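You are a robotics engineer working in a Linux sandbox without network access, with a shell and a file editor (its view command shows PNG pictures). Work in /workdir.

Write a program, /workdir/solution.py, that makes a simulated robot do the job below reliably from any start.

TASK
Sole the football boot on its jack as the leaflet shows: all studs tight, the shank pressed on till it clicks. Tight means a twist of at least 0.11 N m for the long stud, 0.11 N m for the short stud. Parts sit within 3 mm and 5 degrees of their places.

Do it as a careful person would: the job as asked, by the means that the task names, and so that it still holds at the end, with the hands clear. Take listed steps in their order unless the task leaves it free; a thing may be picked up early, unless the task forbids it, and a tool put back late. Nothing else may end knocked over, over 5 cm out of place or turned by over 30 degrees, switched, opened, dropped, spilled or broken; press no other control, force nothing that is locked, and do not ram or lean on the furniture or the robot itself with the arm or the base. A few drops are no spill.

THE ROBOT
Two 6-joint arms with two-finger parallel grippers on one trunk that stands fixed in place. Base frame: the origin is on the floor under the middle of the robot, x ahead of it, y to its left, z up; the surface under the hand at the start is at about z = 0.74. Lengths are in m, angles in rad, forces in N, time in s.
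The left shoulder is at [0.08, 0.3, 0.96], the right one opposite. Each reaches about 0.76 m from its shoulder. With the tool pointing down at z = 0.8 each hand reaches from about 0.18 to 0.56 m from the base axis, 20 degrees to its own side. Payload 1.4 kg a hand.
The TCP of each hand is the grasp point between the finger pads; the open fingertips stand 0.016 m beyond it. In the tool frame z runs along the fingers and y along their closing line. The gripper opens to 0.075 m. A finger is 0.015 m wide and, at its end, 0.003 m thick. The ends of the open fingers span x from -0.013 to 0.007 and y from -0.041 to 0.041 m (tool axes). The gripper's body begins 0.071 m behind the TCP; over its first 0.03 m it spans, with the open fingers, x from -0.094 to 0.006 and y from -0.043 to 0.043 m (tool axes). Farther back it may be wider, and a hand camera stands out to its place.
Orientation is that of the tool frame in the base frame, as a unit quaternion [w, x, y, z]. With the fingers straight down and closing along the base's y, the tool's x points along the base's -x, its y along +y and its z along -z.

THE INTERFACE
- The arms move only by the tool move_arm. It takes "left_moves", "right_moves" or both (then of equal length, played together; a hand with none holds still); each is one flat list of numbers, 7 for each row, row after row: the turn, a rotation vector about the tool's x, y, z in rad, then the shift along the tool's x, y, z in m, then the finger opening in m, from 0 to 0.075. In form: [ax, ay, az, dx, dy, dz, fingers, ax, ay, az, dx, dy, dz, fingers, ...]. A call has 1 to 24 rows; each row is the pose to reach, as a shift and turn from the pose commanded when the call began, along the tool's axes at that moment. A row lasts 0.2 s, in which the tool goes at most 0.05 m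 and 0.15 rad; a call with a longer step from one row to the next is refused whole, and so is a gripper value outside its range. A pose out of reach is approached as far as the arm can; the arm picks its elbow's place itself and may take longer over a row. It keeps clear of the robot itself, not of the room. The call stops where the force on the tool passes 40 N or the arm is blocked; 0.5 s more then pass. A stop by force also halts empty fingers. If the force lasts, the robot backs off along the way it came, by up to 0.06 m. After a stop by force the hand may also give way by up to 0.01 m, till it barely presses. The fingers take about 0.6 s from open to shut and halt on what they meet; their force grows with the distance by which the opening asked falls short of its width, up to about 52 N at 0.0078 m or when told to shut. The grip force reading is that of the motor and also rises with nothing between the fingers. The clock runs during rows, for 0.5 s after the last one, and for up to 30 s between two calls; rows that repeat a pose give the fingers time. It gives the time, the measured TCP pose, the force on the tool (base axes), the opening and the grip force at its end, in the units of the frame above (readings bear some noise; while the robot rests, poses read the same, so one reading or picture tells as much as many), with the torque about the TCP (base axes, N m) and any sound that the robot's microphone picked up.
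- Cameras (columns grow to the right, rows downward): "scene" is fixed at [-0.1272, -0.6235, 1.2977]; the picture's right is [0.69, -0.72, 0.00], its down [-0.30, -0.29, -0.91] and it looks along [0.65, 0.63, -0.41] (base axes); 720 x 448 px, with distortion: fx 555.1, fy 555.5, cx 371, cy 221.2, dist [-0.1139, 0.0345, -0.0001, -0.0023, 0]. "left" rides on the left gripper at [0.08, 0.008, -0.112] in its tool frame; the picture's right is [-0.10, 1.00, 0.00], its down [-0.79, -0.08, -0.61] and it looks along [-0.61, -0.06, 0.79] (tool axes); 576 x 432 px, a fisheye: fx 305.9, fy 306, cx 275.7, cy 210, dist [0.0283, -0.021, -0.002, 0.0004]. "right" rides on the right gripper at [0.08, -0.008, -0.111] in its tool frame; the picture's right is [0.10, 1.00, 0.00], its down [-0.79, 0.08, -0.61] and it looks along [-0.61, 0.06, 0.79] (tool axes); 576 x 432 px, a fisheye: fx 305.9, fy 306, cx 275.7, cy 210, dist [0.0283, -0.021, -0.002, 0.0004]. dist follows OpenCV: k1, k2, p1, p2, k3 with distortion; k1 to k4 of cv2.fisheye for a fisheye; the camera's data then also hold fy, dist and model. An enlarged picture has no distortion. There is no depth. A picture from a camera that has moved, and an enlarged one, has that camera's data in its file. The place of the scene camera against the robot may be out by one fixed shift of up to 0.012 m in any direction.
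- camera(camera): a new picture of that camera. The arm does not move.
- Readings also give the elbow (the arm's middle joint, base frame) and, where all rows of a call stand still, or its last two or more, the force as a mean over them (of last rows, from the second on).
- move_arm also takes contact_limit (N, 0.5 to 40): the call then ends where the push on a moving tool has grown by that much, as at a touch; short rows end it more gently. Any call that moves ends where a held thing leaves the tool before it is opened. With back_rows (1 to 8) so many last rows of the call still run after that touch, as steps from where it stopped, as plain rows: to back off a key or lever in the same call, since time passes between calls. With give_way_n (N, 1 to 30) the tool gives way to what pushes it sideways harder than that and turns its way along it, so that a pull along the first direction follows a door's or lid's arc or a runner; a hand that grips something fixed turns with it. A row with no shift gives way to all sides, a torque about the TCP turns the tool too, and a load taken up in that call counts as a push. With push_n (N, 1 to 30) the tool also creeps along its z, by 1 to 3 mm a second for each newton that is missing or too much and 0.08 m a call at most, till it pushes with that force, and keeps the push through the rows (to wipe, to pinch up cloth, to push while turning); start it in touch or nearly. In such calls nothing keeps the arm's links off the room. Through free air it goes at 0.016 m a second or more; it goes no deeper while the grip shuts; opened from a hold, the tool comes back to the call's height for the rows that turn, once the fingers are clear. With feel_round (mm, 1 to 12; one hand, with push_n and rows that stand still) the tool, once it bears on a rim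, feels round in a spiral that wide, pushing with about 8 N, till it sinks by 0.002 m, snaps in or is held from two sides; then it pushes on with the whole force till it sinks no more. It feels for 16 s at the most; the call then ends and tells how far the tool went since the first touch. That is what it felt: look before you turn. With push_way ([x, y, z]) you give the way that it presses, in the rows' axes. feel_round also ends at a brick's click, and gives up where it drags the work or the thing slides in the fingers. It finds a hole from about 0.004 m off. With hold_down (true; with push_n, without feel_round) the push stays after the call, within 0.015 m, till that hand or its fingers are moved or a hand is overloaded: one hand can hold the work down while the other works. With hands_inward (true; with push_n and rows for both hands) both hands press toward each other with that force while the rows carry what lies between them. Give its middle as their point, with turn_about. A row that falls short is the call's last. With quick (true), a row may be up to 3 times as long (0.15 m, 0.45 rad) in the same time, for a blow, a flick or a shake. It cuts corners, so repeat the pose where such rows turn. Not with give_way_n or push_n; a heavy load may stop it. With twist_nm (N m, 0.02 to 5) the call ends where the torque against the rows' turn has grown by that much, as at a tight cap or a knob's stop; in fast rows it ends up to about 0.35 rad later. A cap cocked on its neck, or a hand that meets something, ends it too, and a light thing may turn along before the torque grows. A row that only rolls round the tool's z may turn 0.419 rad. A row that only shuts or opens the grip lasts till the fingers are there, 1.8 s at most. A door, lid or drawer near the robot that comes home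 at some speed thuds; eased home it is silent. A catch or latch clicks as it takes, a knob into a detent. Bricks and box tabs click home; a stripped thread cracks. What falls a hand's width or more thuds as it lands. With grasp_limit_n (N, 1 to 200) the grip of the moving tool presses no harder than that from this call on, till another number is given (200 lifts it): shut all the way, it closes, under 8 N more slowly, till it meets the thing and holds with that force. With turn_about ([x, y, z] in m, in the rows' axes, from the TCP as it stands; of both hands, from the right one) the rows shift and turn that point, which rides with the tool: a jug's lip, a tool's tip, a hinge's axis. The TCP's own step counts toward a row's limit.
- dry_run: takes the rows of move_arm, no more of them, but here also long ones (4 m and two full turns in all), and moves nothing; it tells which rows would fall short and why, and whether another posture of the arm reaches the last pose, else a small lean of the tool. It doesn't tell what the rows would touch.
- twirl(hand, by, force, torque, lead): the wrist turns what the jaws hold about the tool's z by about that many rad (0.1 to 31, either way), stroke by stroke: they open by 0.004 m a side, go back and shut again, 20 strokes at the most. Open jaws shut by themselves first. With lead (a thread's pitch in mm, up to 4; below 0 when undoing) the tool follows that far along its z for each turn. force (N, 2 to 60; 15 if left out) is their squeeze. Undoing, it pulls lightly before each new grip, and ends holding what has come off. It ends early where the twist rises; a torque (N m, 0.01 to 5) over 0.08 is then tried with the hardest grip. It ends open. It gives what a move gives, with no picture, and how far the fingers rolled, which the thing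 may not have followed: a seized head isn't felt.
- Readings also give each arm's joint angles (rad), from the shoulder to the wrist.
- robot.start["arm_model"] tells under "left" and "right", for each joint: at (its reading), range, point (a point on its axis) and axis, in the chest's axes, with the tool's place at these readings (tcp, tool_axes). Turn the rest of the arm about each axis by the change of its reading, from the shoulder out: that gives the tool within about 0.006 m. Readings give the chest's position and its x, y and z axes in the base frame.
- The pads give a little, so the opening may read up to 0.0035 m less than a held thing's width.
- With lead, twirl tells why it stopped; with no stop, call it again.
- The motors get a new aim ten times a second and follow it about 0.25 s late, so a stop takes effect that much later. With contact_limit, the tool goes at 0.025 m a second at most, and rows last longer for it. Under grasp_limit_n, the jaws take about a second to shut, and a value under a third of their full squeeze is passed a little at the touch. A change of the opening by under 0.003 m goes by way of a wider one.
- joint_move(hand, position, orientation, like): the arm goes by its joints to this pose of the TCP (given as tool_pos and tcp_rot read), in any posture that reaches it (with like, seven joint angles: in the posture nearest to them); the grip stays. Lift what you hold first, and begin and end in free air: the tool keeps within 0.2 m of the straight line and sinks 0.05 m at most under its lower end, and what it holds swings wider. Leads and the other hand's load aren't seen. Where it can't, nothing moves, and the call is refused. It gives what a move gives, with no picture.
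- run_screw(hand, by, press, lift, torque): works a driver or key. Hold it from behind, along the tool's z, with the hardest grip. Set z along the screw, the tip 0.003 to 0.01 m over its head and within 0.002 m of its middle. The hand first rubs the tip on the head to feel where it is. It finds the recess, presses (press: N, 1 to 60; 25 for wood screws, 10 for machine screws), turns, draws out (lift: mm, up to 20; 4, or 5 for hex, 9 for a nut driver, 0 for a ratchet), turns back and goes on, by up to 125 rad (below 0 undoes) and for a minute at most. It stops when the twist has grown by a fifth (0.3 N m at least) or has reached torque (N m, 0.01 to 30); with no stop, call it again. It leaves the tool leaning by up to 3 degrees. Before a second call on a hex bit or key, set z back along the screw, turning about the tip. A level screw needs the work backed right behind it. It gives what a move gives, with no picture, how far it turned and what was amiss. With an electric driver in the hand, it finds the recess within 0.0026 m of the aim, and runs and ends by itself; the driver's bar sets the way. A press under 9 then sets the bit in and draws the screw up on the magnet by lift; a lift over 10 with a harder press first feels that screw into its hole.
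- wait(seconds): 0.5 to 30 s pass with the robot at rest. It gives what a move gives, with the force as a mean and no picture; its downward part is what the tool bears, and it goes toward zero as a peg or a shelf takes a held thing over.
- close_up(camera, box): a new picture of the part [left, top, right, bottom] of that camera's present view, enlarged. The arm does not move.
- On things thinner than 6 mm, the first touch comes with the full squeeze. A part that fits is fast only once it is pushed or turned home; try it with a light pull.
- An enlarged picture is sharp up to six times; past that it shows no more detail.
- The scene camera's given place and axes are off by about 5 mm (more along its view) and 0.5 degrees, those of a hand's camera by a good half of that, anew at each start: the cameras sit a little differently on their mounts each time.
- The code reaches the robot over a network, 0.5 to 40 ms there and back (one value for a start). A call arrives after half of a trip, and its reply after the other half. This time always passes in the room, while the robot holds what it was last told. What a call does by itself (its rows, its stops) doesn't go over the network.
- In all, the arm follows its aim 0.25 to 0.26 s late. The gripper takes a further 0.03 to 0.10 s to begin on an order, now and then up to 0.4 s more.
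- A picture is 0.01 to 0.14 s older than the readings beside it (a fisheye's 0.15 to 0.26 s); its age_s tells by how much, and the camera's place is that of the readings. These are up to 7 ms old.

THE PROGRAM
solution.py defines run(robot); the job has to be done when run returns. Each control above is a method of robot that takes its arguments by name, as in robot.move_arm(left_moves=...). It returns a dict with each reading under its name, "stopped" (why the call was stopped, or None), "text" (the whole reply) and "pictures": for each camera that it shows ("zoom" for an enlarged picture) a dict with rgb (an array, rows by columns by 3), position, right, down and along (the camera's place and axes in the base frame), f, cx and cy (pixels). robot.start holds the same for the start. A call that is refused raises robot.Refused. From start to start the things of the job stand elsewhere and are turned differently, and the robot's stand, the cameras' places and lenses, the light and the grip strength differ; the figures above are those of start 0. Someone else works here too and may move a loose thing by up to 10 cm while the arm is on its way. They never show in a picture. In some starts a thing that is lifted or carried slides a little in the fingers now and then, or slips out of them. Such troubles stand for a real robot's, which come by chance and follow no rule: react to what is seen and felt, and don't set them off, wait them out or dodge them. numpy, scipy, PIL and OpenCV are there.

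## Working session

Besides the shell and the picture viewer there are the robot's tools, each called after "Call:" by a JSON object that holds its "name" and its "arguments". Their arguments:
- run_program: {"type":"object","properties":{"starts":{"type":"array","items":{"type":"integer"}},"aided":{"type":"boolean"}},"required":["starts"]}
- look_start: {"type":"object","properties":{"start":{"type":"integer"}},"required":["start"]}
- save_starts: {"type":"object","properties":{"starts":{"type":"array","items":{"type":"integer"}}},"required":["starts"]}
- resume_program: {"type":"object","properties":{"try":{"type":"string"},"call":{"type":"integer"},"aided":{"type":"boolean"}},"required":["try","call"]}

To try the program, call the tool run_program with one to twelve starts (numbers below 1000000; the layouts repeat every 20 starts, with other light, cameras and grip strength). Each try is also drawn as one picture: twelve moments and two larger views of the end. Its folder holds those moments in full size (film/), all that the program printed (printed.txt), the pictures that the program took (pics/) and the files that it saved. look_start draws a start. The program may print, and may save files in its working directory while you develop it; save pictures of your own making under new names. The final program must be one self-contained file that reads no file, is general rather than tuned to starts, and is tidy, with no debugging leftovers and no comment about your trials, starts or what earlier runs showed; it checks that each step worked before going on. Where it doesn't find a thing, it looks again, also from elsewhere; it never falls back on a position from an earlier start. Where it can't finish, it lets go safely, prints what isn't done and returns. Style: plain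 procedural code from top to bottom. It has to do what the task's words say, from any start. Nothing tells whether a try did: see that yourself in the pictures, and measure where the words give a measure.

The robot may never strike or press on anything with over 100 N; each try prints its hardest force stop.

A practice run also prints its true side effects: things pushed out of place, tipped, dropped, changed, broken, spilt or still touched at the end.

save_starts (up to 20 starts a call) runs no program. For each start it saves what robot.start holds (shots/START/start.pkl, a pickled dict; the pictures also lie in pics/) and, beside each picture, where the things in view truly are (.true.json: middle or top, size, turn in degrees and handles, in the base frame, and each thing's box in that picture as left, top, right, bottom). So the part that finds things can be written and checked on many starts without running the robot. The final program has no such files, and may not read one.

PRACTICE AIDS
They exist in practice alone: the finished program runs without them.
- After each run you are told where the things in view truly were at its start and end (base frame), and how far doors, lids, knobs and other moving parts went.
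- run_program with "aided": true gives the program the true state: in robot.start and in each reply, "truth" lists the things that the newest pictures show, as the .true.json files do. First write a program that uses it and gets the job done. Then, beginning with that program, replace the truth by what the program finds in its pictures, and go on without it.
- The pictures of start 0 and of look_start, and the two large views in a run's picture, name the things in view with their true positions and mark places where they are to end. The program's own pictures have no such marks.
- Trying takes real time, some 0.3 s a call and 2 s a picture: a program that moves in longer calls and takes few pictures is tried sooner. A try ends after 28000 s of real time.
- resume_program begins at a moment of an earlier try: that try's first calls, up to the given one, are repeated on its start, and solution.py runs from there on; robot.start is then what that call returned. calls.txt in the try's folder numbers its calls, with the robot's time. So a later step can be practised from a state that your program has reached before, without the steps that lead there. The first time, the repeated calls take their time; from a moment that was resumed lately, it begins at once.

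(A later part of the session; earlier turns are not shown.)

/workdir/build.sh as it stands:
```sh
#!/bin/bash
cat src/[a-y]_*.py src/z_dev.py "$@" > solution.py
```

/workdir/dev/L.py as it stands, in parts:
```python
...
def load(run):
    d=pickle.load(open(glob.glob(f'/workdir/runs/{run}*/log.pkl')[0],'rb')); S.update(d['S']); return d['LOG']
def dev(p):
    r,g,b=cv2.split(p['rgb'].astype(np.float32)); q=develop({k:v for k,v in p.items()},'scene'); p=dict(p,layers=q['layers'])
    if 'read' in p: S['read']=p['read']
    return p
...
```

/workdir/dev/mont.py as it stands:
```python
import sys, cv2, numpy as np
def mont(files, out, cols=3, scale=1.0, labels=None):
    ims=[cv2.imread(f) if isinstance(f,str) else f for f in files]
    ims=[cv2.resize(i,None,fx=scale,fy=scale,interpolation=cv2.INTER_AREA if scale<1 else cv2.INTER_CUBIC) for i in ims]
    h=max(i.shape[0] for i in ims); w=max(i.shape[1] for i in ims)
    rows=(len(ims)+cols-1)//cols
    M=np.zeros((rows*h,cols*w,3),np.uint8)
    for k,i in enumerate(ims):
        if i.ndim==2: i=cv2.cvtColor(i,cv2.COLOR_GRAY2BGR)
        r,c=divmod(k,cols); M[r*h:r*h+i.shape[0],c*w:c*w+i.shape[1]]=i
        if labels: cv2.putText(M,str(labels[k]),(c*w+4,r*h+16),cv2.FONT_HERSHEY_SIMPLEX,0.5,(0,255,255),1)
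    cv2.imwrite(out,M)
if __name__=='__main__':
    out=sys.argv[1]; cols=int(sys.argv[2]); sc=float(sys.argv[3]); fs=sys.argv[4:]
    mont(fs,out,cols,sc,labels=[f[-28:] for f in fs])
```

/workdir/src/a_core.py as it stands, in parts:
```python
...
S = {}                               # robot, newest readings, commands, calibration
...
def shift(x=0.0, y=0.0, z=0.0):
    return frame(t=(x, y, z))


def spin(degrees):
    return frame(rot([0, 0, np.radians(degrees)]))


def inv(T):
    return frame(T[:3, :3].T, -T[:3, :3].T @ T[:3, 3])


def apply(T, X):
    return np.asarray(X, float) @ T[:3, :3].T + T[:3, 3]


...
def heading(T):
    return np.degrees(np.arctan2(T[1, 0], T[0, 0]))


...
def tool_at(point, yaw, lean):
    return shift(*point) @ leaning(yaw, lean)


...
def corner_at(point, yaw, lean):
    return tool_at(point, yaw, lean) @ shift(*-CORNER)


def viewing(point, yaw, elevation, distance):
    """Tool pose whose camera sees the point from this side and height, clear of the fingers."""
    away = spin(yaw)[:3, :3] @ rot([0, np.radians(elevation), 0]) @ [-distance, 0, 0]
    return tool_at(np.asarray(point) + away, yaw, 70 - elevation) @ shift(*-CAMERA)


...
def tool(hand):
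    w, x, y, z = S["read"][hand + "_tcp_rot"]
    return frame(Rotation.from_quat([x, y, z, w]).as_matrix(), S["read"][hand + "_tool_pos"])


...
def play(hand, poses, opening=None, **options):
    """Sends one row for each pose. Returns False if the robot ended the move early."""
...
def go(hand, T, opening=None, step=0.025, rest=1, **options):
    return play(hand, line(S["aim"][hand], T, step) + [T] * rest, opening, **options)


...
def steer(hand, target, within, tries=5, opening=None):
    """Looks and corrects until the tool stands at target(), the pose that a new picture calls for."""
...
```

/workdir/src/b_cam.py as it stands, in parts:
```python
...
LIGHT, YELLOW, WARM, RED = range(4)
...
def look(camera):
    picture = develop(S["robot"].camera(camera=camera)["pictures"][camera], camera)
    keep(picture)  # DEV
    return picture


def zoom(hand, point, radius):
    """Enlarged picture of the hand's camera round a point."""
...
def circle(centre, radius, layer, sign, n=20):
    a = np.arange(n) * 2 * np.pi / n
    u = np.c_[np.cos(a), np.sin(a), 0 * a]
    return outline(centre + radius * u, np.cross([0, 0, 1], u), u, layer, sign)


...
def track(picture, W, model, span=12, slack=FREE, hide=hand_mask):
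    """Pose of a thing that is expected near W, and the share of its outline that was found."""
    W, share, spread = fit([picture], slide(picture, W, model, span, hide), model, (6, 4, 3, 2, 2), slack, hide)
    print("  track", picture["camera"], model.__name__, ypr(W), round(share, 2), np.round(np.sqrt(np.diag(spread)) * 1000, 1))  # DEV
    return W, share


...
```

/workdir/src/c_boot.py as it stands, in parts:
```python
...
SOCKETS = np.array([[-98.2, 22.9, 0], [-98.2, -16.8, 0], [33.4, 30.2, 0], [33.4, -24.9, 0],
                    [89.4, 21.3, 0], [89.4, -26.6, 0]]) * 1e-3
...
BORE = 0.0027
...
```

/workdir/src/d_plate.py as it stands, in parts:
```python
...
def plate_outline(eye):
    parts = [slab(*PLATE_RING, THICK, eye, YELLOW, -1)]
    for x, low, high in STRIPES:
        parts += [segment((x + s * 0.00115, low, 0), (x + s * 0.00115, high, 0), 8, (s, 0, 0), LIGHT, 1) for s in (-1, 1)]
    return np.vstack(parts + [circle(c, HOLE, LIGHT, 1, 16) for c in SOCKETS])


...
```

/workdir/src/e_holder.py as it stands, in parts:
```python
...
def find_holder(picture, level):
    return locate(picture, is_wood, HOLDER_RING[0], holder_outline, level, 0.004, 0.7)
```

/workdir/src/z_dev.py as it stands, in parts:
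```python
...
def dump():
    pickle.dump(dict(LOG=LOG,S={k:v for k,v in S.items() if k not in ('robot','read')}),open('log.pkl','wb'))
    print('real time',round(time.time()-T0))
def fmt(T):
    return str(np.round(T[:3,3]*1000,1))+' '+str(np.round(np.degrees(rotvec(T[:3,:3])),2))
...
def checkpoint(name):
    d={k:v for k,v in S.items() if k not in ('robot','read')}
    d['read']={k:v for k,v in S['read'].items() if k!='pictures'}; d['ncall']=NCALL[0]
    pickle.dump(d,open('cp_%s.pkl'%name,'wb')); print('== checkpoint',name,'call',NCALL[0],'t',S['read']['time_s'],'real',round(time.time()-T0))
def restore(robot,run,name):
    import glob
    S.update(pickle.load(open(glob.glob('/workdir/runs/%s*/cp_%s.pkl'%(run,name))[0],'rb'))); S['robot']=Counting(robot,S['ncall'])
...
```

View /workdir/runs/015_start0/film.png

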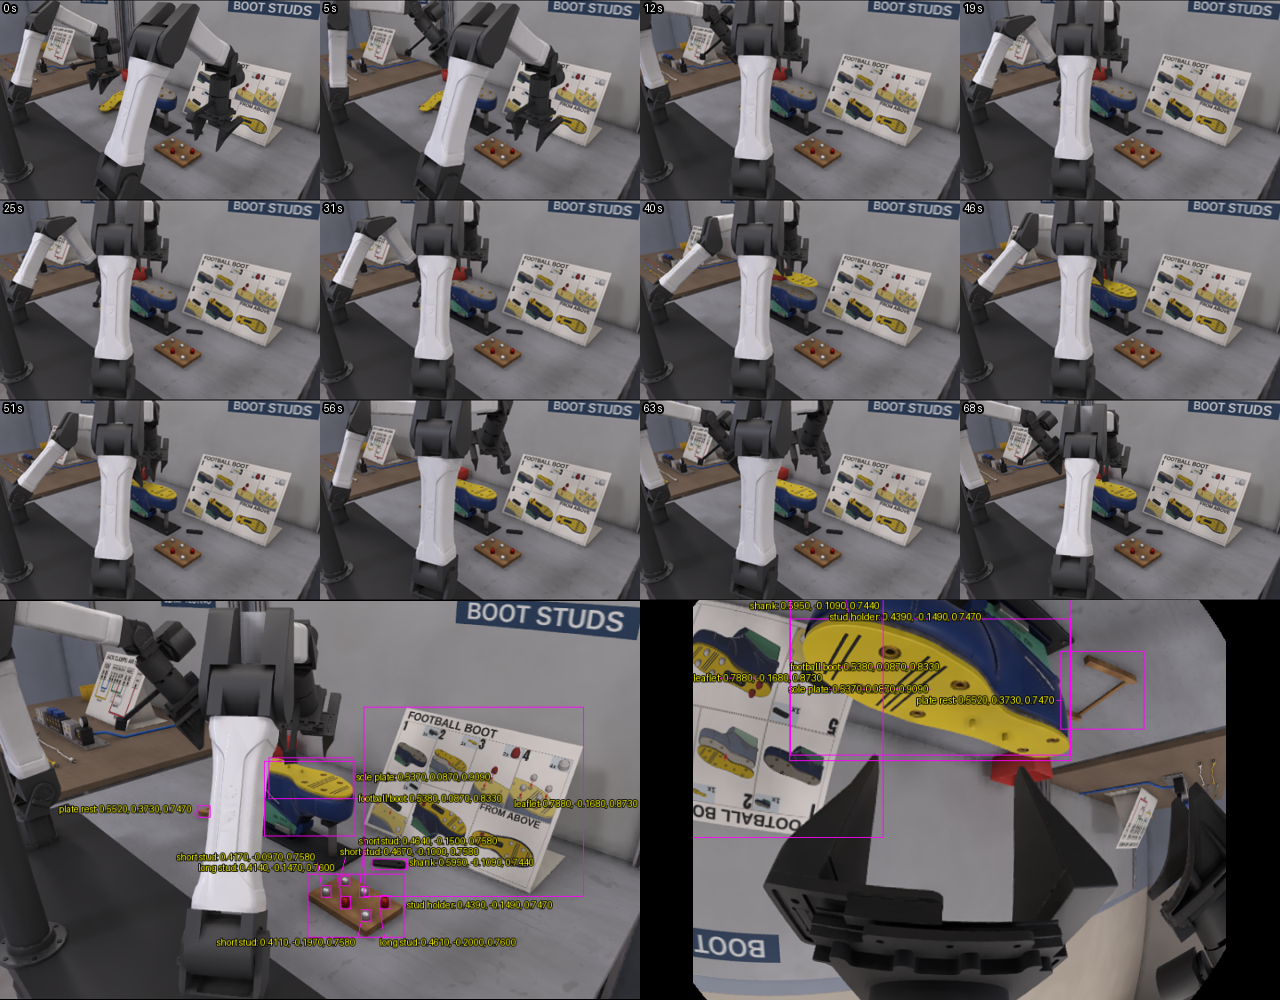

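```bash
cd /workdir; cat > dev/h1.py <<'E'
from L import *
L=load('015')
ps=[dev(p) for p in L if p['name']=='onboot']
print(len(ps),[ (p['camera'],p['rgb'].shape,round(p['f'])) for p in ps])
mont([p['rgb'][:,:,::-1] for p in ps[:12]],'dev/m1.png',4,0.7)
mont([p['rgb'][:,:,::-1] for p in ps[12:]],'dev/m2.png',4,0.7)
E
cd dev; python h1.py; cd ..; python dev/h1.py
```

```text
20 [('left', (432, 576, 3), 306), ('left', (576, 576, 3), 680), ('left', (576, 576, 3), 1031), ('left', (576, 576, 3), 1400), ('left', (432, 576, 3), 306), ('left', (576, 576, 3), 660), ('left', (576, 576, 3), 928), ('left', (576, 576, 3), 1055), ('left', (432, 576, 3), 306), ('left', (576, 576, 3), 878), ('left', (576, 576, 3), 922), ('left', (576, 576, 3), 807), ('right', (432, 576, 3), 306), ('right', (576, 576, 3), 1442), ('right', (576, 576, 3), 1058), ('right', (576, 576, 3), 702), ('right', (432, 576, 3), 306), ('right', (576, 576, 3), 1199), ('right', (576, 576, 3), 992), ('right', (576, 576, 3), 702)]
20 [('left', (432, 576, 3), 306), ('left', (576, 576, 3), 680), ('left', (576, 576, 3), 1031), ('left', (576, 576, 3), 1400), ('left', (432, 576, 3), 306), ('left', (576, 576, 3), 660), ('left', (576, 576, 3), 928), ('left', (576, 576, 3), 1055), ('left', (432, 576, 3), 306), ('left', (576, 576, 3), 878), ('left', (576, 576, 3), 922), ('left', (576, 576, 3), 807), ('right', (432, 576, 3), 306), ('right', (576, 576, 3), 1442), ('right', (576, 576, 3), 1058), ('right', (576, 576, 3), 702), ('right', (432, 576, 3), 306), ('right', (576, 576, 3), 1199), ('right', (576, 576, 3), 992), ('right', (576, 576, 3), 702)]
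```

View /workdir/dev/m1.png

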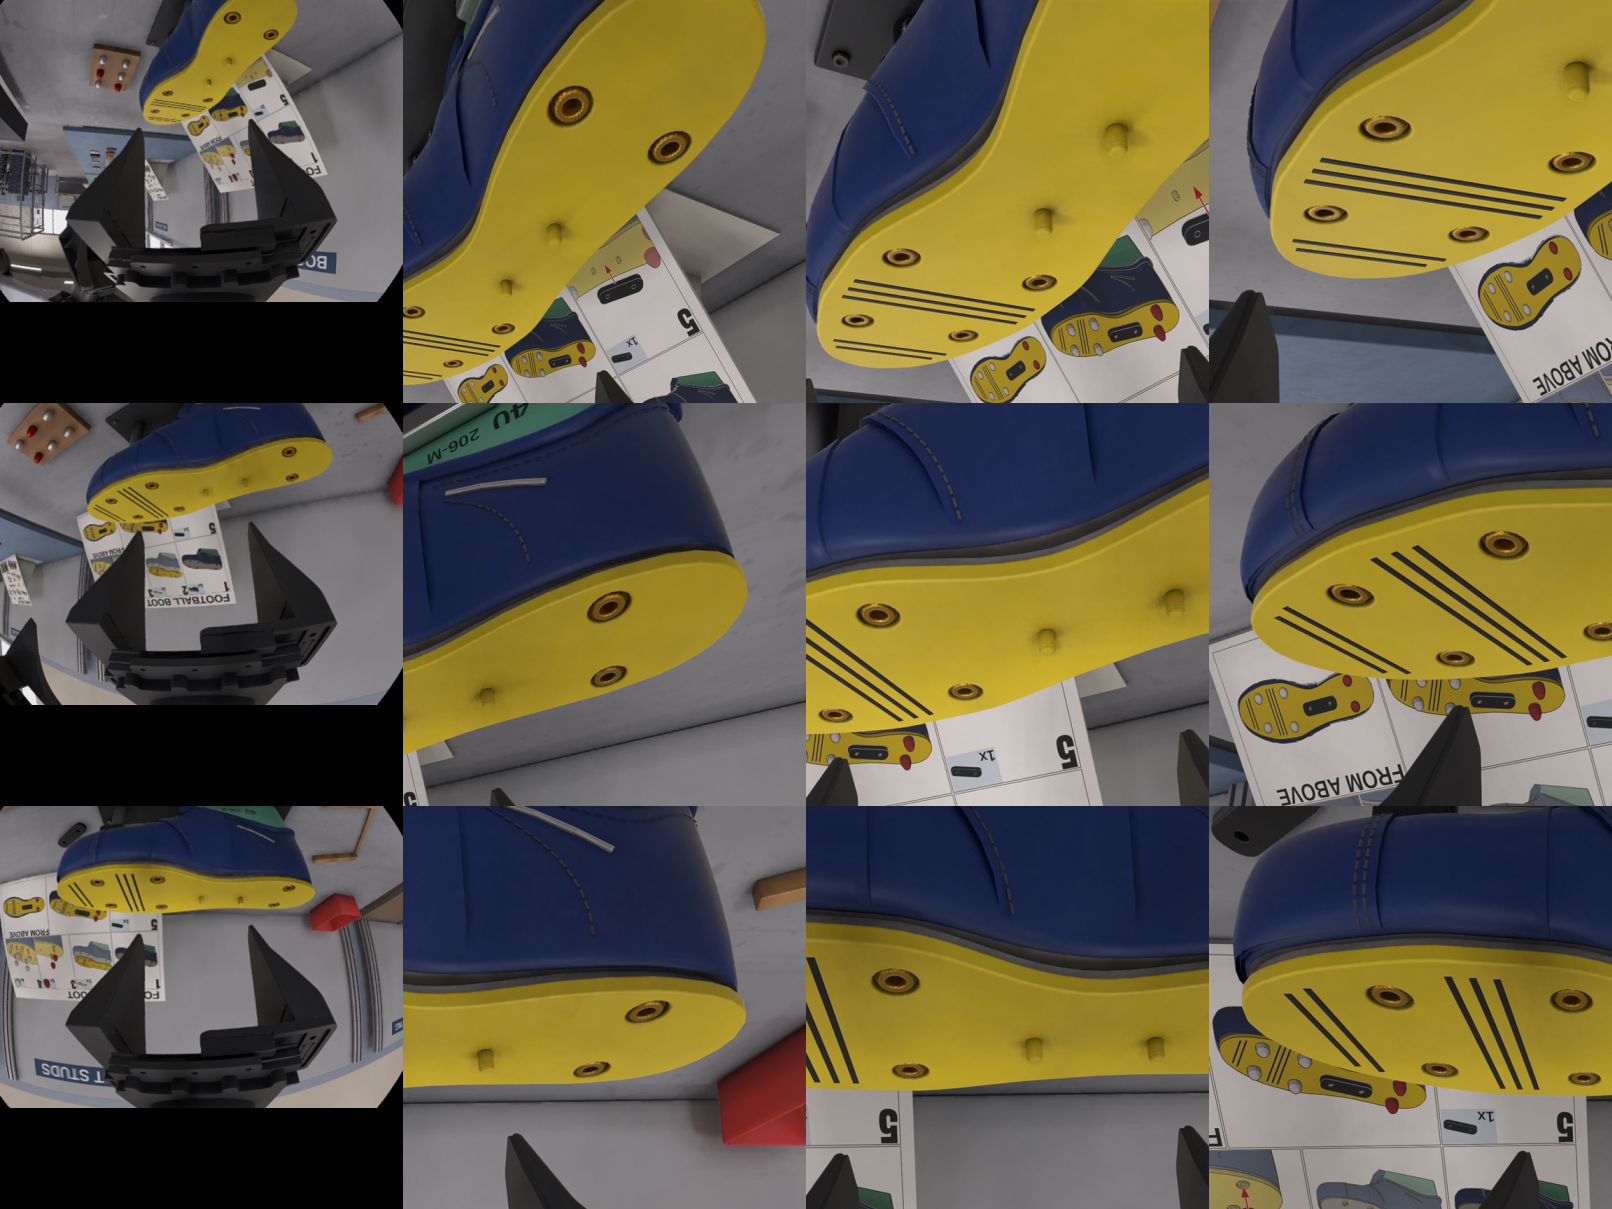

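View /workdir/dev/m2.png

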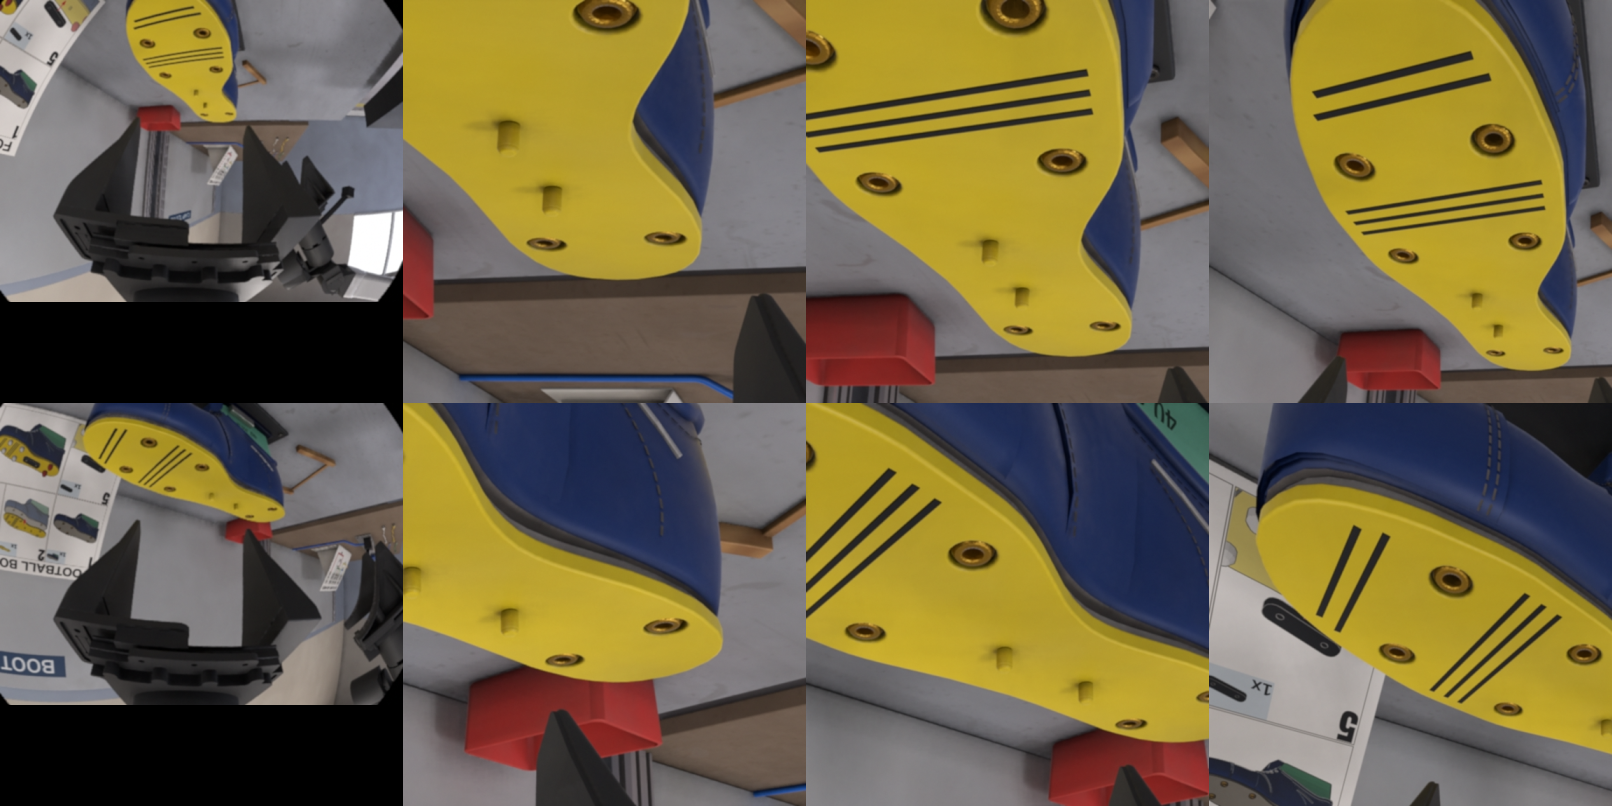

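```bash
cd /workdir; for f in e4 e5 e6; do echo "#### $f"; cat dev/$f.py; done; cat runs/013_start0/printed.txt | cut -c1-200 | head -40
```

```text
#### e4
CORNER=np.array([0.006,0,0.0157])
def corner_at(P,yaw,lean): return tool_at(P,yaw,lean)@shift(*-CORNER)
LONG=np.array([(9,0),(9,4),(8.3,9),(7,14),(5,17.5),(2.5,19)])*1e-3
def see_red(hand,P):
    p=zoom(hand,P+[0,0,.008],.025)
    m=(p['layers'][RED]>0.55*p['rgb'][...,0])&(p['layers'][RED]>20)
    n,_,st,c=cv2.connectedComponentsWithStats(m.astype(np.uint8))
    k=1+st[1:,4].argmax()
    Q=on_level(p,c[k],P[2]+.008)-[0,0,.008]
    W,sh,cov=fit([p],shift(*Q),lambda eye:silhouette(np.zeros(3),LONG,eye,RED,-1,40),slack=(.02,.02,.003,1e-5,1e-5,1e-5),hide=hand_mask)
    print('red',np.round(Q*1000,1),ypr(W),sh,np.round(np.sqrt(np.diag(cov))[:3]*1000,2))
    return W[:3,3]
def run(robot):
    robot=Counting(robot); begin(robot); pause()
    for h in HANDS: calibrate(h)
    P=np.array([.414,-.147,.754]); yaw=23; lean=40
    S['tag']='holder'
    go('right',corner_at(P+[-.02,-.01,.10],yaw,25)); look('right'); zoom('right',np.array([.439,-.149,.754]),.1)
    go('right',corner_at(P+[0,0,.04],yaw,lean)); look('right'); zoom('right',np.array([.439,-.149,.754]),.1); P=see_red('right',P)
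    T=corner_at(P+[0,0,.012],yaw,lean); back=run_up('right',T); print('back',back*1000)
    come_down('right',T,back,0.036)
    for k in range(3):
        P=see_red('right',P)
        T=corner_at(P+[0,0,.012],yaw,lean); print('miss',np.round(gap(T,tool('right'))*1000,1))
        come_down('right',corrected('right',T),back)
    T=corner_at(P+[0,0,.002],yaw,lean)
    go('right',corrected('right',T),step=.003); print('miss',np.round(gap(T,tool('right'))*1000,1))
    P=see_red('right',P); print('in tool',apply(inv(tool('right')),P)*1000)
    checkpoint('beforegrip')
    play('right',[S['aim']['right']]*2,0.0)
    P=see_red('right',P); held=apply(inv(tool('right')),P); print('in tool',held*1000)
    go('right',shift(z=.03)@S['aim']['right'],step=.005)
    S['tag']='held'
    zoom('right',apply(tool('right'),held),.02); look('right'); zoom('right',np.array([.414,-.147,.754]),.02)
    checkpoint('held')
    go('right',corner_at((.44,-.05,.84),45,lean))
    go('left',tool_at((.40,.2,.9),-40,30))
    go('left',tool_at((.40,.08,.86),-70,45))
    zoom('left',apply(tool('right'),held),.02); zoom('right',apply(tool('right'),held),.02); look('scene')
    go('left',tool_at((.40,.25,.9),-20,20))
    go('right',corner_at((.42,-.08,.96),45,lean))
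    go('right',corner_at((.49,-.03,.96),45,lean))
    S['tag']='boot'
    p=look('right'); W=find_sockets(p,.905); print(W is None or ypr(W))
    checkpoint('boot')
    dump()
#### e5
CORNER=np.array([0.006,0,0.0157])
def corner_at(P,yaw,lean): return tool_at(P,yaw,lean)@shift(*-CORNER)
LONG=np.array([(8.85,0),(8.85,9),(5.5,17.8),(4.2,19)])*1e-3
def stud_outline(eye):
    O=[silhouette(np.zeros(3),LONG,eye,RED,-1,48)]
    a=unit(np.cross(eye,[0,0,1]))
    for s in (-1,1):
        O.append(segment(s*a*.00885+[0,0,.0005],s*a*.00885+[0,0,.0085],5,s*a,RED,-1))
        O.append(segment(s*a*.0084+[0,0,.0102],s*a*.0059+[0,0,.0168],5,s*a,RED,-1))
    return np.vstack(O)
def see_stud(hand,W,slack=(.005,.005,.005,.05,.05,1e-5)):
    p=zoom(hand,apply(W,[0,0,.005]),.025)
    W,sh,cov=fit([p],W,stud_outline,slack=slack)
    print(' stud',hand,ypr(W),round(sh,2),np.round(np.sqrt(np.diag(cov))[:5]*1000,2))
    return W
def see_boot(hand,W):
    p=zoom(hand,apply(W,[.045,0,0]),.07)
    W,sh,cov=fit([p],W,socket_outline,(8,6,4,3,2,2),hide=hand_mask)
    print(' boot',hand,ypr(W),round(sh,2),np.round(np.sqrt(np.diag(cov))[:5]*1000,2))
    return W
def run(robot):
    restore(robot,'007','boot'); h='right'; yaw=70; lean=40
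    W=find_sockets(look(h),.905); print(ypr(W))
    G=inv(tool(h))@shift(*apply(tool(h),[.0068,0,.018]))   # stud frame in tool
    G=frame(inv(leaning(0,40))[:3,:3],[.0068,0,.018])
    G=inv(tool(h))@see_stud(h,tool(h)@G); print('G',fmt(G))
    def goal(W,z): return W@shift(*SOCKETS[5])@shift(z=z)@spin(yaw+90)@inv(G)
    go(h,goal(W,.04))
    go('left',tool_at((.455,.12,.975),-66,45)); WL=find_sockets(look('left'),.905); print('left',WL is None or ypr(WL)); WL=shift(.539,.085,.91)@spin(-89) if WL is None else WL
    W=find_sockets(look(h),.9); print(ypr(W))
    T=goal(W,.010); back=run_up(h,T)
    come_down(h,T,back)
    for k in range(3):
        W=see_boot(h,W); T=goal(W,.009); print('miss',np.round(gap(T,tool(h))*1000,1))
        zoom('left',apply(WL,SOCKETS[5]),.02)
        if k<2: come_down(h,corrected(h,T),back)
    see_stud(h,tool(h)@G)
    checkpoint('hover')
    for k in range(5):
        go(h,W@shift(z=-.002)@inv(W)@S['aim'][h]); print(np.round(apply(inv(W@shift(*SOCKETS[5])),(tool(h)@G)[:3,3])*1000,1))
        zoom('left',apply(WL,SOCKETS[5]),.02); zoom(h,apply(W,SOCKETS[5]),.02)
    S['W']=W; S['G']=G; S['WL']=WL
    checkpoint('in')
    dump()
#### e6
def run(robot):
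    restore(robot,'009','hover'); h='right'; yaw=70; lean=40
    WL,W=pickle.load(open('/tmp/w.pkl','rb')) if False else (shift(.5394,.0859,.9084)@frame(rot(np.radians([.6,-.3,0])))@spin(-89.3),shift(.5374,.0851,.8982)@frame(rot(np.radians([-1.9,.6,0])))@spin(-88.4))
    G=frame(inv(leaning(0,40))[:3,:3],[.0107,0.0001,.0115])
    def goal(W,z,yaw=70): return W@shift(*SOCKETS[5])@shift(z=z)@spin(yaw+90)@inv(G)
    G=see_both(h,W,WL,G)
    T=goal(W,.009); back=run_up(h,T)
    for k in range(3):
        come_down(h,corrected(h,T),back)
        W=see_boot(h,W); G=see_both(h,W,WL,G); T=goal(W,.009); m=gap(T,tool(h)); print('miss',np.round(m*1000,1))
        if np.linalg.norm(m[:2])<.0004: break
    S['W']=W; S['G']=G; S['WL']=WL
    checkpoint('hover')
    for k in range(5):
        go(h,W@shift(z=-.002)@inv(W)@S['aim'][h]); print(np.round(apply(inv(W@shift(*SOCKETS[5])),(tool(h)@G)[:3,3])*1000,1))
        see_both(h,W,WL,G)
    checkpoint('in')
    dump()
r t=74.5 err [-0.7 -2.4  4.8] lag [ 0 11 -3 -7 -7  7] F [-0.6, -1.5, 0.7] T [-0.03, -0.03, 0.03] w 0.0336 0.1
r t=77.4 err [-2.1  1.1  1.2] lag [ -5  13 -20  14  -7  -7] F [-3.5, -1.0, -1.1] T [-0.02, -0.01, -0.05] w 0.0336 0.0
r t=78.3 err [ 1.8 -0.   5.6] lag [ 1 12 -4  9 -4 -6] F [-0.7, 0.7, -0.1] T [-0.03, -0.04, -0.03] w 0.016 52.0
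r t=79.4 err [ 0.8 -0.5  5.2] lag [ 4  7  7 -7  7  2] F [1.8, 0.3, 3.5] T [-0.03, 0.06, 0.07] w 0.016 52.2
r t=80.5 err [-0.  -1.8  5.2] lag [  5  10   4 -12  10   6] F [0.7, -0.1, 2.5] T [-0.01, 0.05, 0.06] w 0.016 51.8
r t=81.6 err [-2.4 -2.8  6.2] lag [  4  22 -11  -8   9   8] F [-1.0, -1.6, 0.2] T [0.06, -0.03, 0.05] w 0.016 52.0
r t=82.7 err [-3.9 -3.6  7.7] lag [  2  21  -2 -25   9  14] F [-4.1, -3.6, 0.3] T [0.04, 0.0, 0.07] w 0.016 52.4
  boot [540.6  81.4 896.9] yaw -90.8 tilt [2.  3.4] 0.77 | by G [-0.2 -1.6 -0.6] | stud [-0.4 -0.3 -0.3] yaw 82.4 tilt [ 0.9 -0.5] 0.34 tip [-0.5 -0.3 -6.2]
r t=84.0 err [-0.9 -1.   5. ] lag [ 1 16 -9  1  4  7] F [-0.9, 0.2, 0.5] T [-0.03, 0.03, -0.02] w 0.034 0.0
r t=86.9 err [-2.   2.   1.2] lag [ -6   9 -11   8  -5  -5] F [-7.3, -3.5, -1.3] T [0.01, -0.04, -0.05] w 0.034 0.0
r t=87.8 err [2.2 0.3 5.3] lag [ -1  10   0   7 -10  -3] F [0.9, 0.0, 2.4] T [-0.07, 0.04, -0.04] w 0.0161 52.1
r t=89.2 err [ 1.3 -0.   5.1] lag [ 4  4 10 -7 10  3] F [4.8, 0.2, 2.6] T [-0.02, 0.06, 0.03] w 0.0161 51.8
r t=90.3 err [ 0.3 -2.   5.1] lag [  5   8   7 -14   7   8] F [-1.0, -0.6, 1.5] T [0.05, 0.01, 0.01] w 0.016 51.9
r t=91.4 err [-1.7 -3.   5.9] lag [  2  13   3 -20   1   9] F [-4.1, -4.3, -0.1] T [0.07, -0.03, 0.09] w 0.016 52.1
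r t=92.6 err [-3.6 -3.9  8.3] lag [  1  21  -1 -24   2  15] F [2.1, 3.1, 3.5] T [-0.03, 0.08, 0.02] w 0.016 52.1
  boot [539.2  81.5 897.9] yaw -89.7 tilt [1.9 3.3] 0.83 | by G [-0.3 -1.6 -0.8] | stud [-1.1 -0.9  0.9] yaw 81.2 tilt [-1.7 -0.5] 0.51 tip [-0.9 -0.9 -5.1]
r t=93.8 err [-1.4 -1.8  4.8] lag [  1  17 -12   0   2   9] F [-0.8, 1.1, 0.9] T [-0.04, 0.05, 0.03] w 0.034 0.0
r t=96.8 err [-0.6  1.1  2.1] lag [ -2   9 -10  10  -1  -4] F [-2.4, -0.7, 0.7] T [-0.02, -0.04, -0.07] w 0.034 0.1
r t=97.7 err [2.1 1.1 6. ] lag [ -3   9   4   5 -11  -4] F [0.9, 0.4, 0.8] T [0.01, 0.07, -0.01] w 0.0161 51.7
r t=98.9 err [ 1.3 -0.7  4.9] lag [ 5  7  3 -2 10  3] F [-1.9, -0.4, 2.3] T [-0.05, 0.02, 0.04] w 0.0161 52.3
r t=100.0 err [ 0.3 -1.   5.3] lag [ 5 10  4 -8 12  7] F [0.6, 0.9, 2.3] T [0.03, 0.02, 0.03] w 0.0161 52.3
r t=101.1 err [-1.8 -2.3  6.8] lag [  3  18  -2 -14   7   8] F [-1.0, -2.0, 0.7] T [0.06, -0.01, 0.06] w 0.0161 52.0
r t=102.3 err [-3.6 -2.6  8.4] lag [  0  23  -6 -17   6  14] F [0.4, 0.7, 1.2] T [-0.01, 0.08, 0.07] w 0.0161 52.2
  boot [538.   82.4 897.8] yaw -89.8 tilt [1.9 3.3] 0.82 | by G [-0.8 -0.3 -0.6] | stud [-1.9 -0.6  0.8] yaw 81.4 tilt [ 0.2 -1. ] 0.34 tip [-1.9 -0.5 -5.2]
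r t=103.5 err [-1.8 -1.9  3.3] lag [ 1 12 -7 -6  5  9] F [-1.1, -1.3, 0.5] T [-0.02, 0.06, -0.04] w 0.0337 0.2
r t=106.4 err [-0.6 -0.1  1.6] lag [ -2  14 -21  18  -6  -6] F [-3.8, -0.9, -0.8] T [0.01, -0.05, -0.04] w 0.0337 0.1
r t=107.3 err [ 2.7 -0.   5.6] lag [ 0 12 -4 12 -8  3] F [-1.6, -0.9, -0.1] T [0.05, -0.05, 0.04] w 0.0159 52.0
r t=108.6 err [ 2.1 -1.   4.9] lag [ 7  5  7 -4 12  7] F [-1.4, -0.5, 2.1] T [-0.05, 0.04, 0.1] w 0.0159 52.0
r t=109.7 err [ 0.2 -2.5  5. ] lag [  6   8   7 -16   8   9] F [-1.3, -1.5, 1.2] T [0.02, 0.01, 0.04] w 0.0159 51.9
r t=110.8 err [-2.2 -3.6  6. ] lag [  4  19  -6 -14   6  11] F [-3.8, -3.7, 0.1] T [0.06, -0.01, 0.05] w 0.0159 51.4
r t=111.9 err [-3.1 -5.6  7.6] lag [  4  30 -22  -6   2  17] F [-7.3, -6.8, 0.1] T [0.1, 0.04, 0.1] w 0.0159 51.8
  boot [542.5  79.4 896.9] yaw -91.5 tilt [1.8 3.4] 0.8 | by G [ 0.2 -1.4 -0.6] | stud [-0.6 -0.1  0.6] yaw 82.9 tilt [-0.1 -1.3] 0.58 tip [-0.6 -0.  -5.4]
r t=113.1 err [-2.8 -3.3  3.6] lag [  1   9   1 -21  -1   9] F [-1.5, -1.3, 0.0] T [-0.02, 0.07, 0.06] w 0.0338 0.0
r t=116.0 err [-1.  -0.1  2. ] lag [-1  8 -8  3  0  0] F [-6.1, -2.4, -1.9] T [0.01, -0.03, -0.03] w 0.0339 0.0
r t=117.0 err [ 2.1 -0.2  5.5] lag [ 0 11 -2  7 -7 -1] F [0.3, 0.6, 1.2] T [-0.07, 0.06, -0.03] w 0.0162 52.0
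r t=118.1 err [ 0.7 -0.9  5. ] lag [ 7  7  6 -7 16  1] F [1.2, 0.5, 3.4] T [-0.01, 0.12, 0.04] w 0.0162 52.1
r t=119.2 err [-0.8 -2.   5. ] lag [  5  10   6 -18  10   9] F [-1.8, -2.3, 2.5] T [0.02, 0.0, 0.04] w 0.0162 52.3
r t=120.3 err [-3.1 -2.4  5.9] lag [  2  22 -13  -7   8  13] F [-6.0, -4.5, -0.5] T [0.04, -0.05, 0.04] w 0.0162 51.8
r t=121.4 err [-3.3 -4.   7.5] lag [  3  27 -15 -10   6  15] F [-6.6, -7.1, 0.8] T [0.06, 0.03, 0.05] w 0.0162 52.2
  boot [543.1  80.8 896.3] yaw -91.0 tilt [1.8 3.4] 0.8 | by G [-0.3 -3.1 -0.2] | stud [-1.1  0.1 -0.6] yaw 82.5 tilt [ 0.5 -0.9] 0.21 tip [-1.2  0.2 -6.6]
```

```bash
cd /workdir; cat > dev/e11.py <<'E'
def soled_outline(eye):
    return np.vstack([plate_outline(eye)]+[circle(c,BORE,LIGHT,1,16) for c in SOCKETS])
def run(robot):
    restore(robot,'015','plateon'); h='right'
    S['tag']='holder'
    go(h,tool_at((.42,-.2,.98),20,30))
    go(h,viewing((.44,-.14,.754),20,55,.28))
    H=[find_holder(look(h),.75)]
    k=np.linalg.norm(apply(H[0],PLACES)[:,:2]-[.417,-.097],axis=1).argmin()
    yaw=30
    def at_stud(z):
        H[0],sh=track(look(h),H[0],holder_outline)
        P=H[0]@shift(*PLACES[k]); P=P@spin(yaw-heading(P))
        S['P']=P
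        return P@corner_at((.002,0,z),0,40)
    go(h,at_stud(.04),.036)
    steer(h,lambda:at_stud(.012),.004)
    zoom(h,S['P'][:3,3]+[0,0,.005],.025)
    steer(h,lambda:at_stud(.002),.001)
    zoom(h,S['P'][:3,3]+[0,0,.005],.025)
    print('before',fmt(inv(tool(h))@S['P']))
    play(h,[S['aim'][h]]*2,0.0)
    at_stud(0); G=inv(tool(h))@S['P']; print('after',fmt(G))
    zoom(h,S['P'][:3,3]+[0,0,.005],.025)
    G[1,3]=0; S['G']=G
    go(h,shift(z=.03)@S['aim'][h],step=.005)
    S['tag']='held'
    zoom(h,apply(tool(h)@G,[0,0,.005]),.025)
    checkpoint('held')
    go(h,corner_at((.42,-.10,.96),45,40))
    W=[S['Wb']]
    def over(z):
        W[0],sh=track(look(h),W[0],soled_outline)
        return W[0]@shift(*SOCKETS[5])@shift(z=z)@spin(60+90)@inv(G)
    go(h,W[0]@shift(*SOCKETS[5])@shift(z=.04)@spin(60+90)@inv(G))
    go('left',tool_at((.455,.12,.975),-66,45)); WL,_=track(look('left'),S['WbL'],soled_outline)
    S['tag']='over'
    steer(h,lambda:over(.010),.001)
    zoom(h,apply(W[0],SOCKETS[5])+[0,0,.008],.025); zoom('left',apply(WL,SOCKETS[5])+[0,0,.008],.025)
    zoom(h,apply(W[0],SOCKETS[5])+[0,0,.008],.06); zoom('left',apply(WL,SOCKETS[5])+[0,0,.008],.06)
    S['W']=W[0]; S['WL']=WL
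    checkpoint('hover')
    dump()
E
./build.sh dev/e11.py
```

```text
(no output)
```

Call:
{"name": "resume_program", "arguments": {"try": "015_start0", "call": 80}}

```text
start 0: the program ran to its end; ended at 97 s after 33 calls; force stops 0; side effects: fb stud2 is still touched; picture: runs/017_start0/film.png
truly, at the start (base frame, m): sole plate middle [0.556, 0.372, 0.761], turned 24.0 degrees; long stud middle [0.414, -0.147, 0.76], turned -93.0 degrees; long stud middle [0.461, -0.2, 0.76], turned -93.0 degrees; short stud middle [0.417, -0.097, 0.758], turned -93.0 degrees; short stud middle [0.411, -0.197, 0.758], turned -93.0 degrees; short stud middle [0.467, -0.1, 0.758], turned -93.0 degrees; short stud middle [0.464, -0.15, 0.758], turned -93.0 degrees; shank middle [0.595, -0.109, 0.744], turned -58.0 degrees; stud holder middle [0.439, -0.149, 0.747], turned -93.0 degrees; plate rest middle [0.552, 0.373, 0.747], turned 24.0 degrees; football boot middle [0.538, 0.087, 0.833], turned -90.0 degrees; leaflet middle [0.788, -0.168, 0.873], turned -91.0 degrees
truly, at the end (base frame, m): sole plate middle [0.537, 0.087, 0.909], turned -90.0 degrees; long stud middle [0.413, -0.149, 0.76], turned -93.0 degrees; long stud middle [0.461, -0.201, 0.76], turned -92.0 degrees; short stud middle [0.51, -0.004, 0.922], turned -63.0 degrees; short stud middle [0.411, -0.199, 0.758], turned -92.0 degrees; short stud middle [0.466, -0.101, 0.758], turned -93.0 degrees; short stud middle [0.463, -0.151, 0.758], turned -93.0 degrees; shank middle [0.595, -0.109, 0.744], turned -58.0 degrees; football boot middle [0.538, 0.087, 0.833], turned -90.0 degrees; stud holder middle [0.438, -0.15, 0.747], turned -93.0 degrees; leaflet middle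 [0.788, -0.168, 0.873], turned -91.0 degrees; plate rest middle [0.552, 0.373, 0.747], turned 24.0 degrees
ag [ 2  8 -3  1  5  2] F [0.1, 0.1, 1.5] T [0.01, 0.03, 0.06] w 0.036 0.1
  track right holder_outline [ 444.5 -151.8  746.9] yaw 88.6 tilt [1.5 3. ] 0.87 [0.2 0.2 0.1 1.9 2.5 3.3]
   miss [ 0.9  0.7 -0.2 -3.3  0.8 -4.8]
  track right holder_outline [ 444.8 -151.6  747.1] yaw 88.5 tilt [1.5 3. ] 0.88 [0.2 0.2 0.1 1.9 2.4 3.2]
   miss [  1.1   0.4 -10.   -3.3   1.1  -4.8]
r t=79.5 err [0.9 1.4 2.5] lag [-5  6  0  1 -5  7] F [-0.7, 0.4, -0.3] T [-0.01, 0.02, -0.01] w 0.036 0.1
  track right holder_outline [ 445.8 -153.4  747.3] yaw 88.4 tilt [1.5 2.9] 0.84 [0.3 0.2 0.1 2.1 2.7 4.4]
   miss [ 0.7 -3.1  0.   9.8  7.  -4.6]
r t=81.9 err [1.  1.6 2.5] lag [-2  5  2 -2  0  3] F [-0.3, 0.2, 1.6] T [-0.01, 0.02, 0.01] w 0.036 0.1
  track right holder_outline [ 445.7 -153.   747.1] yaw 88.3 tilt [1.5 2.9] 0.84 [0.3 0.2 0.1 2.1 2.7 4.3]
   miss [-0.2  0.2 -0.2 -5.1 -3.6  2.5]
before [ 8.9  0.2 16.1] [  -0.32 -140.04   -0.39]
r t=83.1 err [1.8 1.8 2.7] lag [-1  5  1  5  1  2] F [-0.6, 0.8, 0.7] T [-0.02, -0.02, 0.0] w 0.016 52.4
  track right holder_outline [ 445.3 -153.2  747.1] yaw 88.4 tilt [1.5 2.9] 0.84 [0.3 0.2 0.1 2.1 3.2 5. ]
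after [10.1  0.4 15.4] [  -0.44 -139.78   -0.5 ]
r t=85.3 err [-2.1 -0.5 -3.1] lag [ 0 -6 -3  1  4  3] F [-0.1, -1.0, -1.5] T [0.03, -0.01, 0.0] w 0.016 52.2
== checkpoint held call 100 t 85.3 real 47
r t=87.6 err [-1.1 -0.5 -3.9] lag [ -2  -1 -12   9  -6  -4] F [0.8, -0.3, -0.4] T [0.0, -0.01, -0.03] w 0.016 51.9
r t=89.6 err [-0.9 -3.1  2.3] lag [  4  12 -10  -2  -2  -2] F [-4.8, -1.4, -0.9] T [0.0, -0.03, -0.03] w 0.016 51.8
l t=92.1 err [-0.2  2.   0.8] lag [ 3  5 -2 -2 -5 -2] F [-1.8, 0.1, -0.2] T [0.02, -0.05, 0.07] w 0.075 0.0
  track left soled_outline [538.9  85.5 908.6] yaw -89.6 tilt [-0.5 -0.6] 0.8 [0.3 0.3 0.2 2.4 1.4 2.2]
  track right soled_outline [537.5  83.9 897.7] yaw -88.3 tilt [0.7 2.2] 0.73 [0.3 0.2 0.2 3.1 1.3 1.7]
   miss [ -0.6   5.  -30.    6.1  -0.    5.6]
r t=94.6 err [ 0.2 -0.7  5. ] lag [ 2 13 -6  4  2  2] F [0.1, -0.1, 1.2] T [-0.02, 0.03, 0.04] w 0.016 51.6
  track right soled_outline [538.2  85.  897.4] yaw -88.4 tilt [0.4 2.3] 0.69 [0.4 0.2 0.1 2.6 1.4 2. ]
   miss [ -0.7  -1.3  -2.9  -8.9   2.2 -10.2]
r t=97.2 err [ 0.3 -1.2  4.2] lag [ 2 11 -5  2  1  2] F [0.6, 0.9, 0.8] T [-0.01, 0.01, 0.02] w 0.016 52.2
  track right soled_outline [537.9  84.8 896.6] yaw -88.6 tilt [0.6 2.4] 0.71 [0.4 0.2 0.1 2.6 1.4 2.2]
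   miss [-0.6  0.5  0.4 -0.7  1.1 -1.4]
== checkpoint hover call 113 t 97.2 real 83
real time 83
```

```bash
cd /workdir; head -20 runs/017_start0/printed.txt | cut -c1-200; cat > dev/h1.py <<'E'
from L import *
L=load('017')
ps=[dev(p) for p in L if p['f']>400]+[dev(L[4]),dev(L[-5])]
print(len(ps),[ (p['camera'],p['rgb'].shape,round(p['f'])) for p in ps])
mont([p['rgb'][:,:,::-1] for p in ps[:12]],'dev/m1.png',4,0.7)
E
python dev/h1.py
```

```text
r t=70.4 err [2.9 1.  0.7] lag [ 0 -6  7  6  2  1] F [1.7, 0.8, -0.4] T [0.01, -0.02, -0.01] w 0.075 0.0
r t=71.9 err [2.  0.1 2.8] lag [3 6 2 3 3 4] F [-0.2, -0.3, -0.2] T [-0.02, 0.02, 0.01] w 0.075 0.0
 locate holder_outline [ 436.8 -156.6  746.7] yaw 89.2 tilt [2.6 2.4] 0.8 1.0 0.0005180439340693105
 locate holder_outline [ 436.8 -156.6  746.7] yaw 89.2 tilt [2.6 2.4] 0.8 1.0 0.0005178368703140252
 locate holder_outline [ 436.8 -156.6  746.7] yaw 89.2 tilt [2.6 2.4] 0.7 1.0 0.0005180485854206488
  track right holder_outline [ 436.7 -156.5  746.7] yaw 89.2 tilt [2.7 2.4] 1.0 [0.2 0.3 0.5 6.2 6.6 3.9]
r t=74.7 err [ 1.9 -0.4  2.1] lag [4 4 2 1 2 0] F [1.1, -0.5, 0.3] T [-0.02, 0.02, -0.01] w 0.036 0.2
  track right holder_outline [ 444.9 -152.9  746.8] yaw 88.5 tilt [1.3 2.8] 0.91 [0.2 0.2 0.2 2.6 3.3 3.6]
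   miss [  5.1   3.3 -30.9 -11.6 -17.8   3.1]
r t=77.1 err [0.5 0.1 2.3] lag [ 2  8 -3  1  5  2] F [0.1, 0.1, 1.5] T [0.01, 0.03, 0.06] w 0.036 0.1
  track right holder_outline [ 444.5 -151.8  746.9] yaw 88.6 tilt [1.5 3. ] 0.87 [0.2 0.2 0.1 1.9 2.5 3.3]
   miss [ 0.9  0.7 -0.2 -3.3  0.8 -4.8]
  track right holder_outline [ 444.8 -151.6  747.1] yaw 88.5 tilt [1.5 3. ] 0.88 [0.2 0.2 0.1 1.9 2.4 3.2]
   miss [  1.1   0.4 -10.   -3.3   1.1  -4.8]
r t=79.5 err [0.9 1.4 2.5] lag [-5  6  0  1 -5  7] F [-0.7, 0.4, -0.3] T [-0.01, 0.02, -0.01] w 0.036 0.1
  track right holder_outline [ 445.8 -153.4  747.3] yaw 88.4 tilt [1.5 2.9] 0.84 [0.3 0.2 0.1 2.1 2.7 4.4]
   miss [ 0.7 -3.1  0.   9.8  7.  -4.6]
r t=81.9 err [1.  1.6 2.5] lag [-2  5  2 -2  0  3] F [-0.3, 0.2, 1.6] T [-0.01, 0.02, 0.01] w 0.036 0.1
  track right holder_outline [ 445.7 -153.   747.1] yaw 88.3 tilt [1.5 2.9] 0.84 [0.3 0.2 0.1 2.1 2.7 4.3]
   miss [-0.2  0.2 -0.2 -5.1 -3.6  2.5]
10 [('right', (576, 576, 3), 1646), ('right', (576, 576, 3), 1604), ('right', (576, 576, 3), 1604), ('right', (576, 576, 3), 1604), ('right', (576, 576, 3), 1606), ('left', (576, 576, 3), 2124), ('right', (576, 576, 3), 589), ('left', (576, 576, 3), 1288), ('right', (576, 576, 3), 1646), ('right', (432, 576, 3), 306)]
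```

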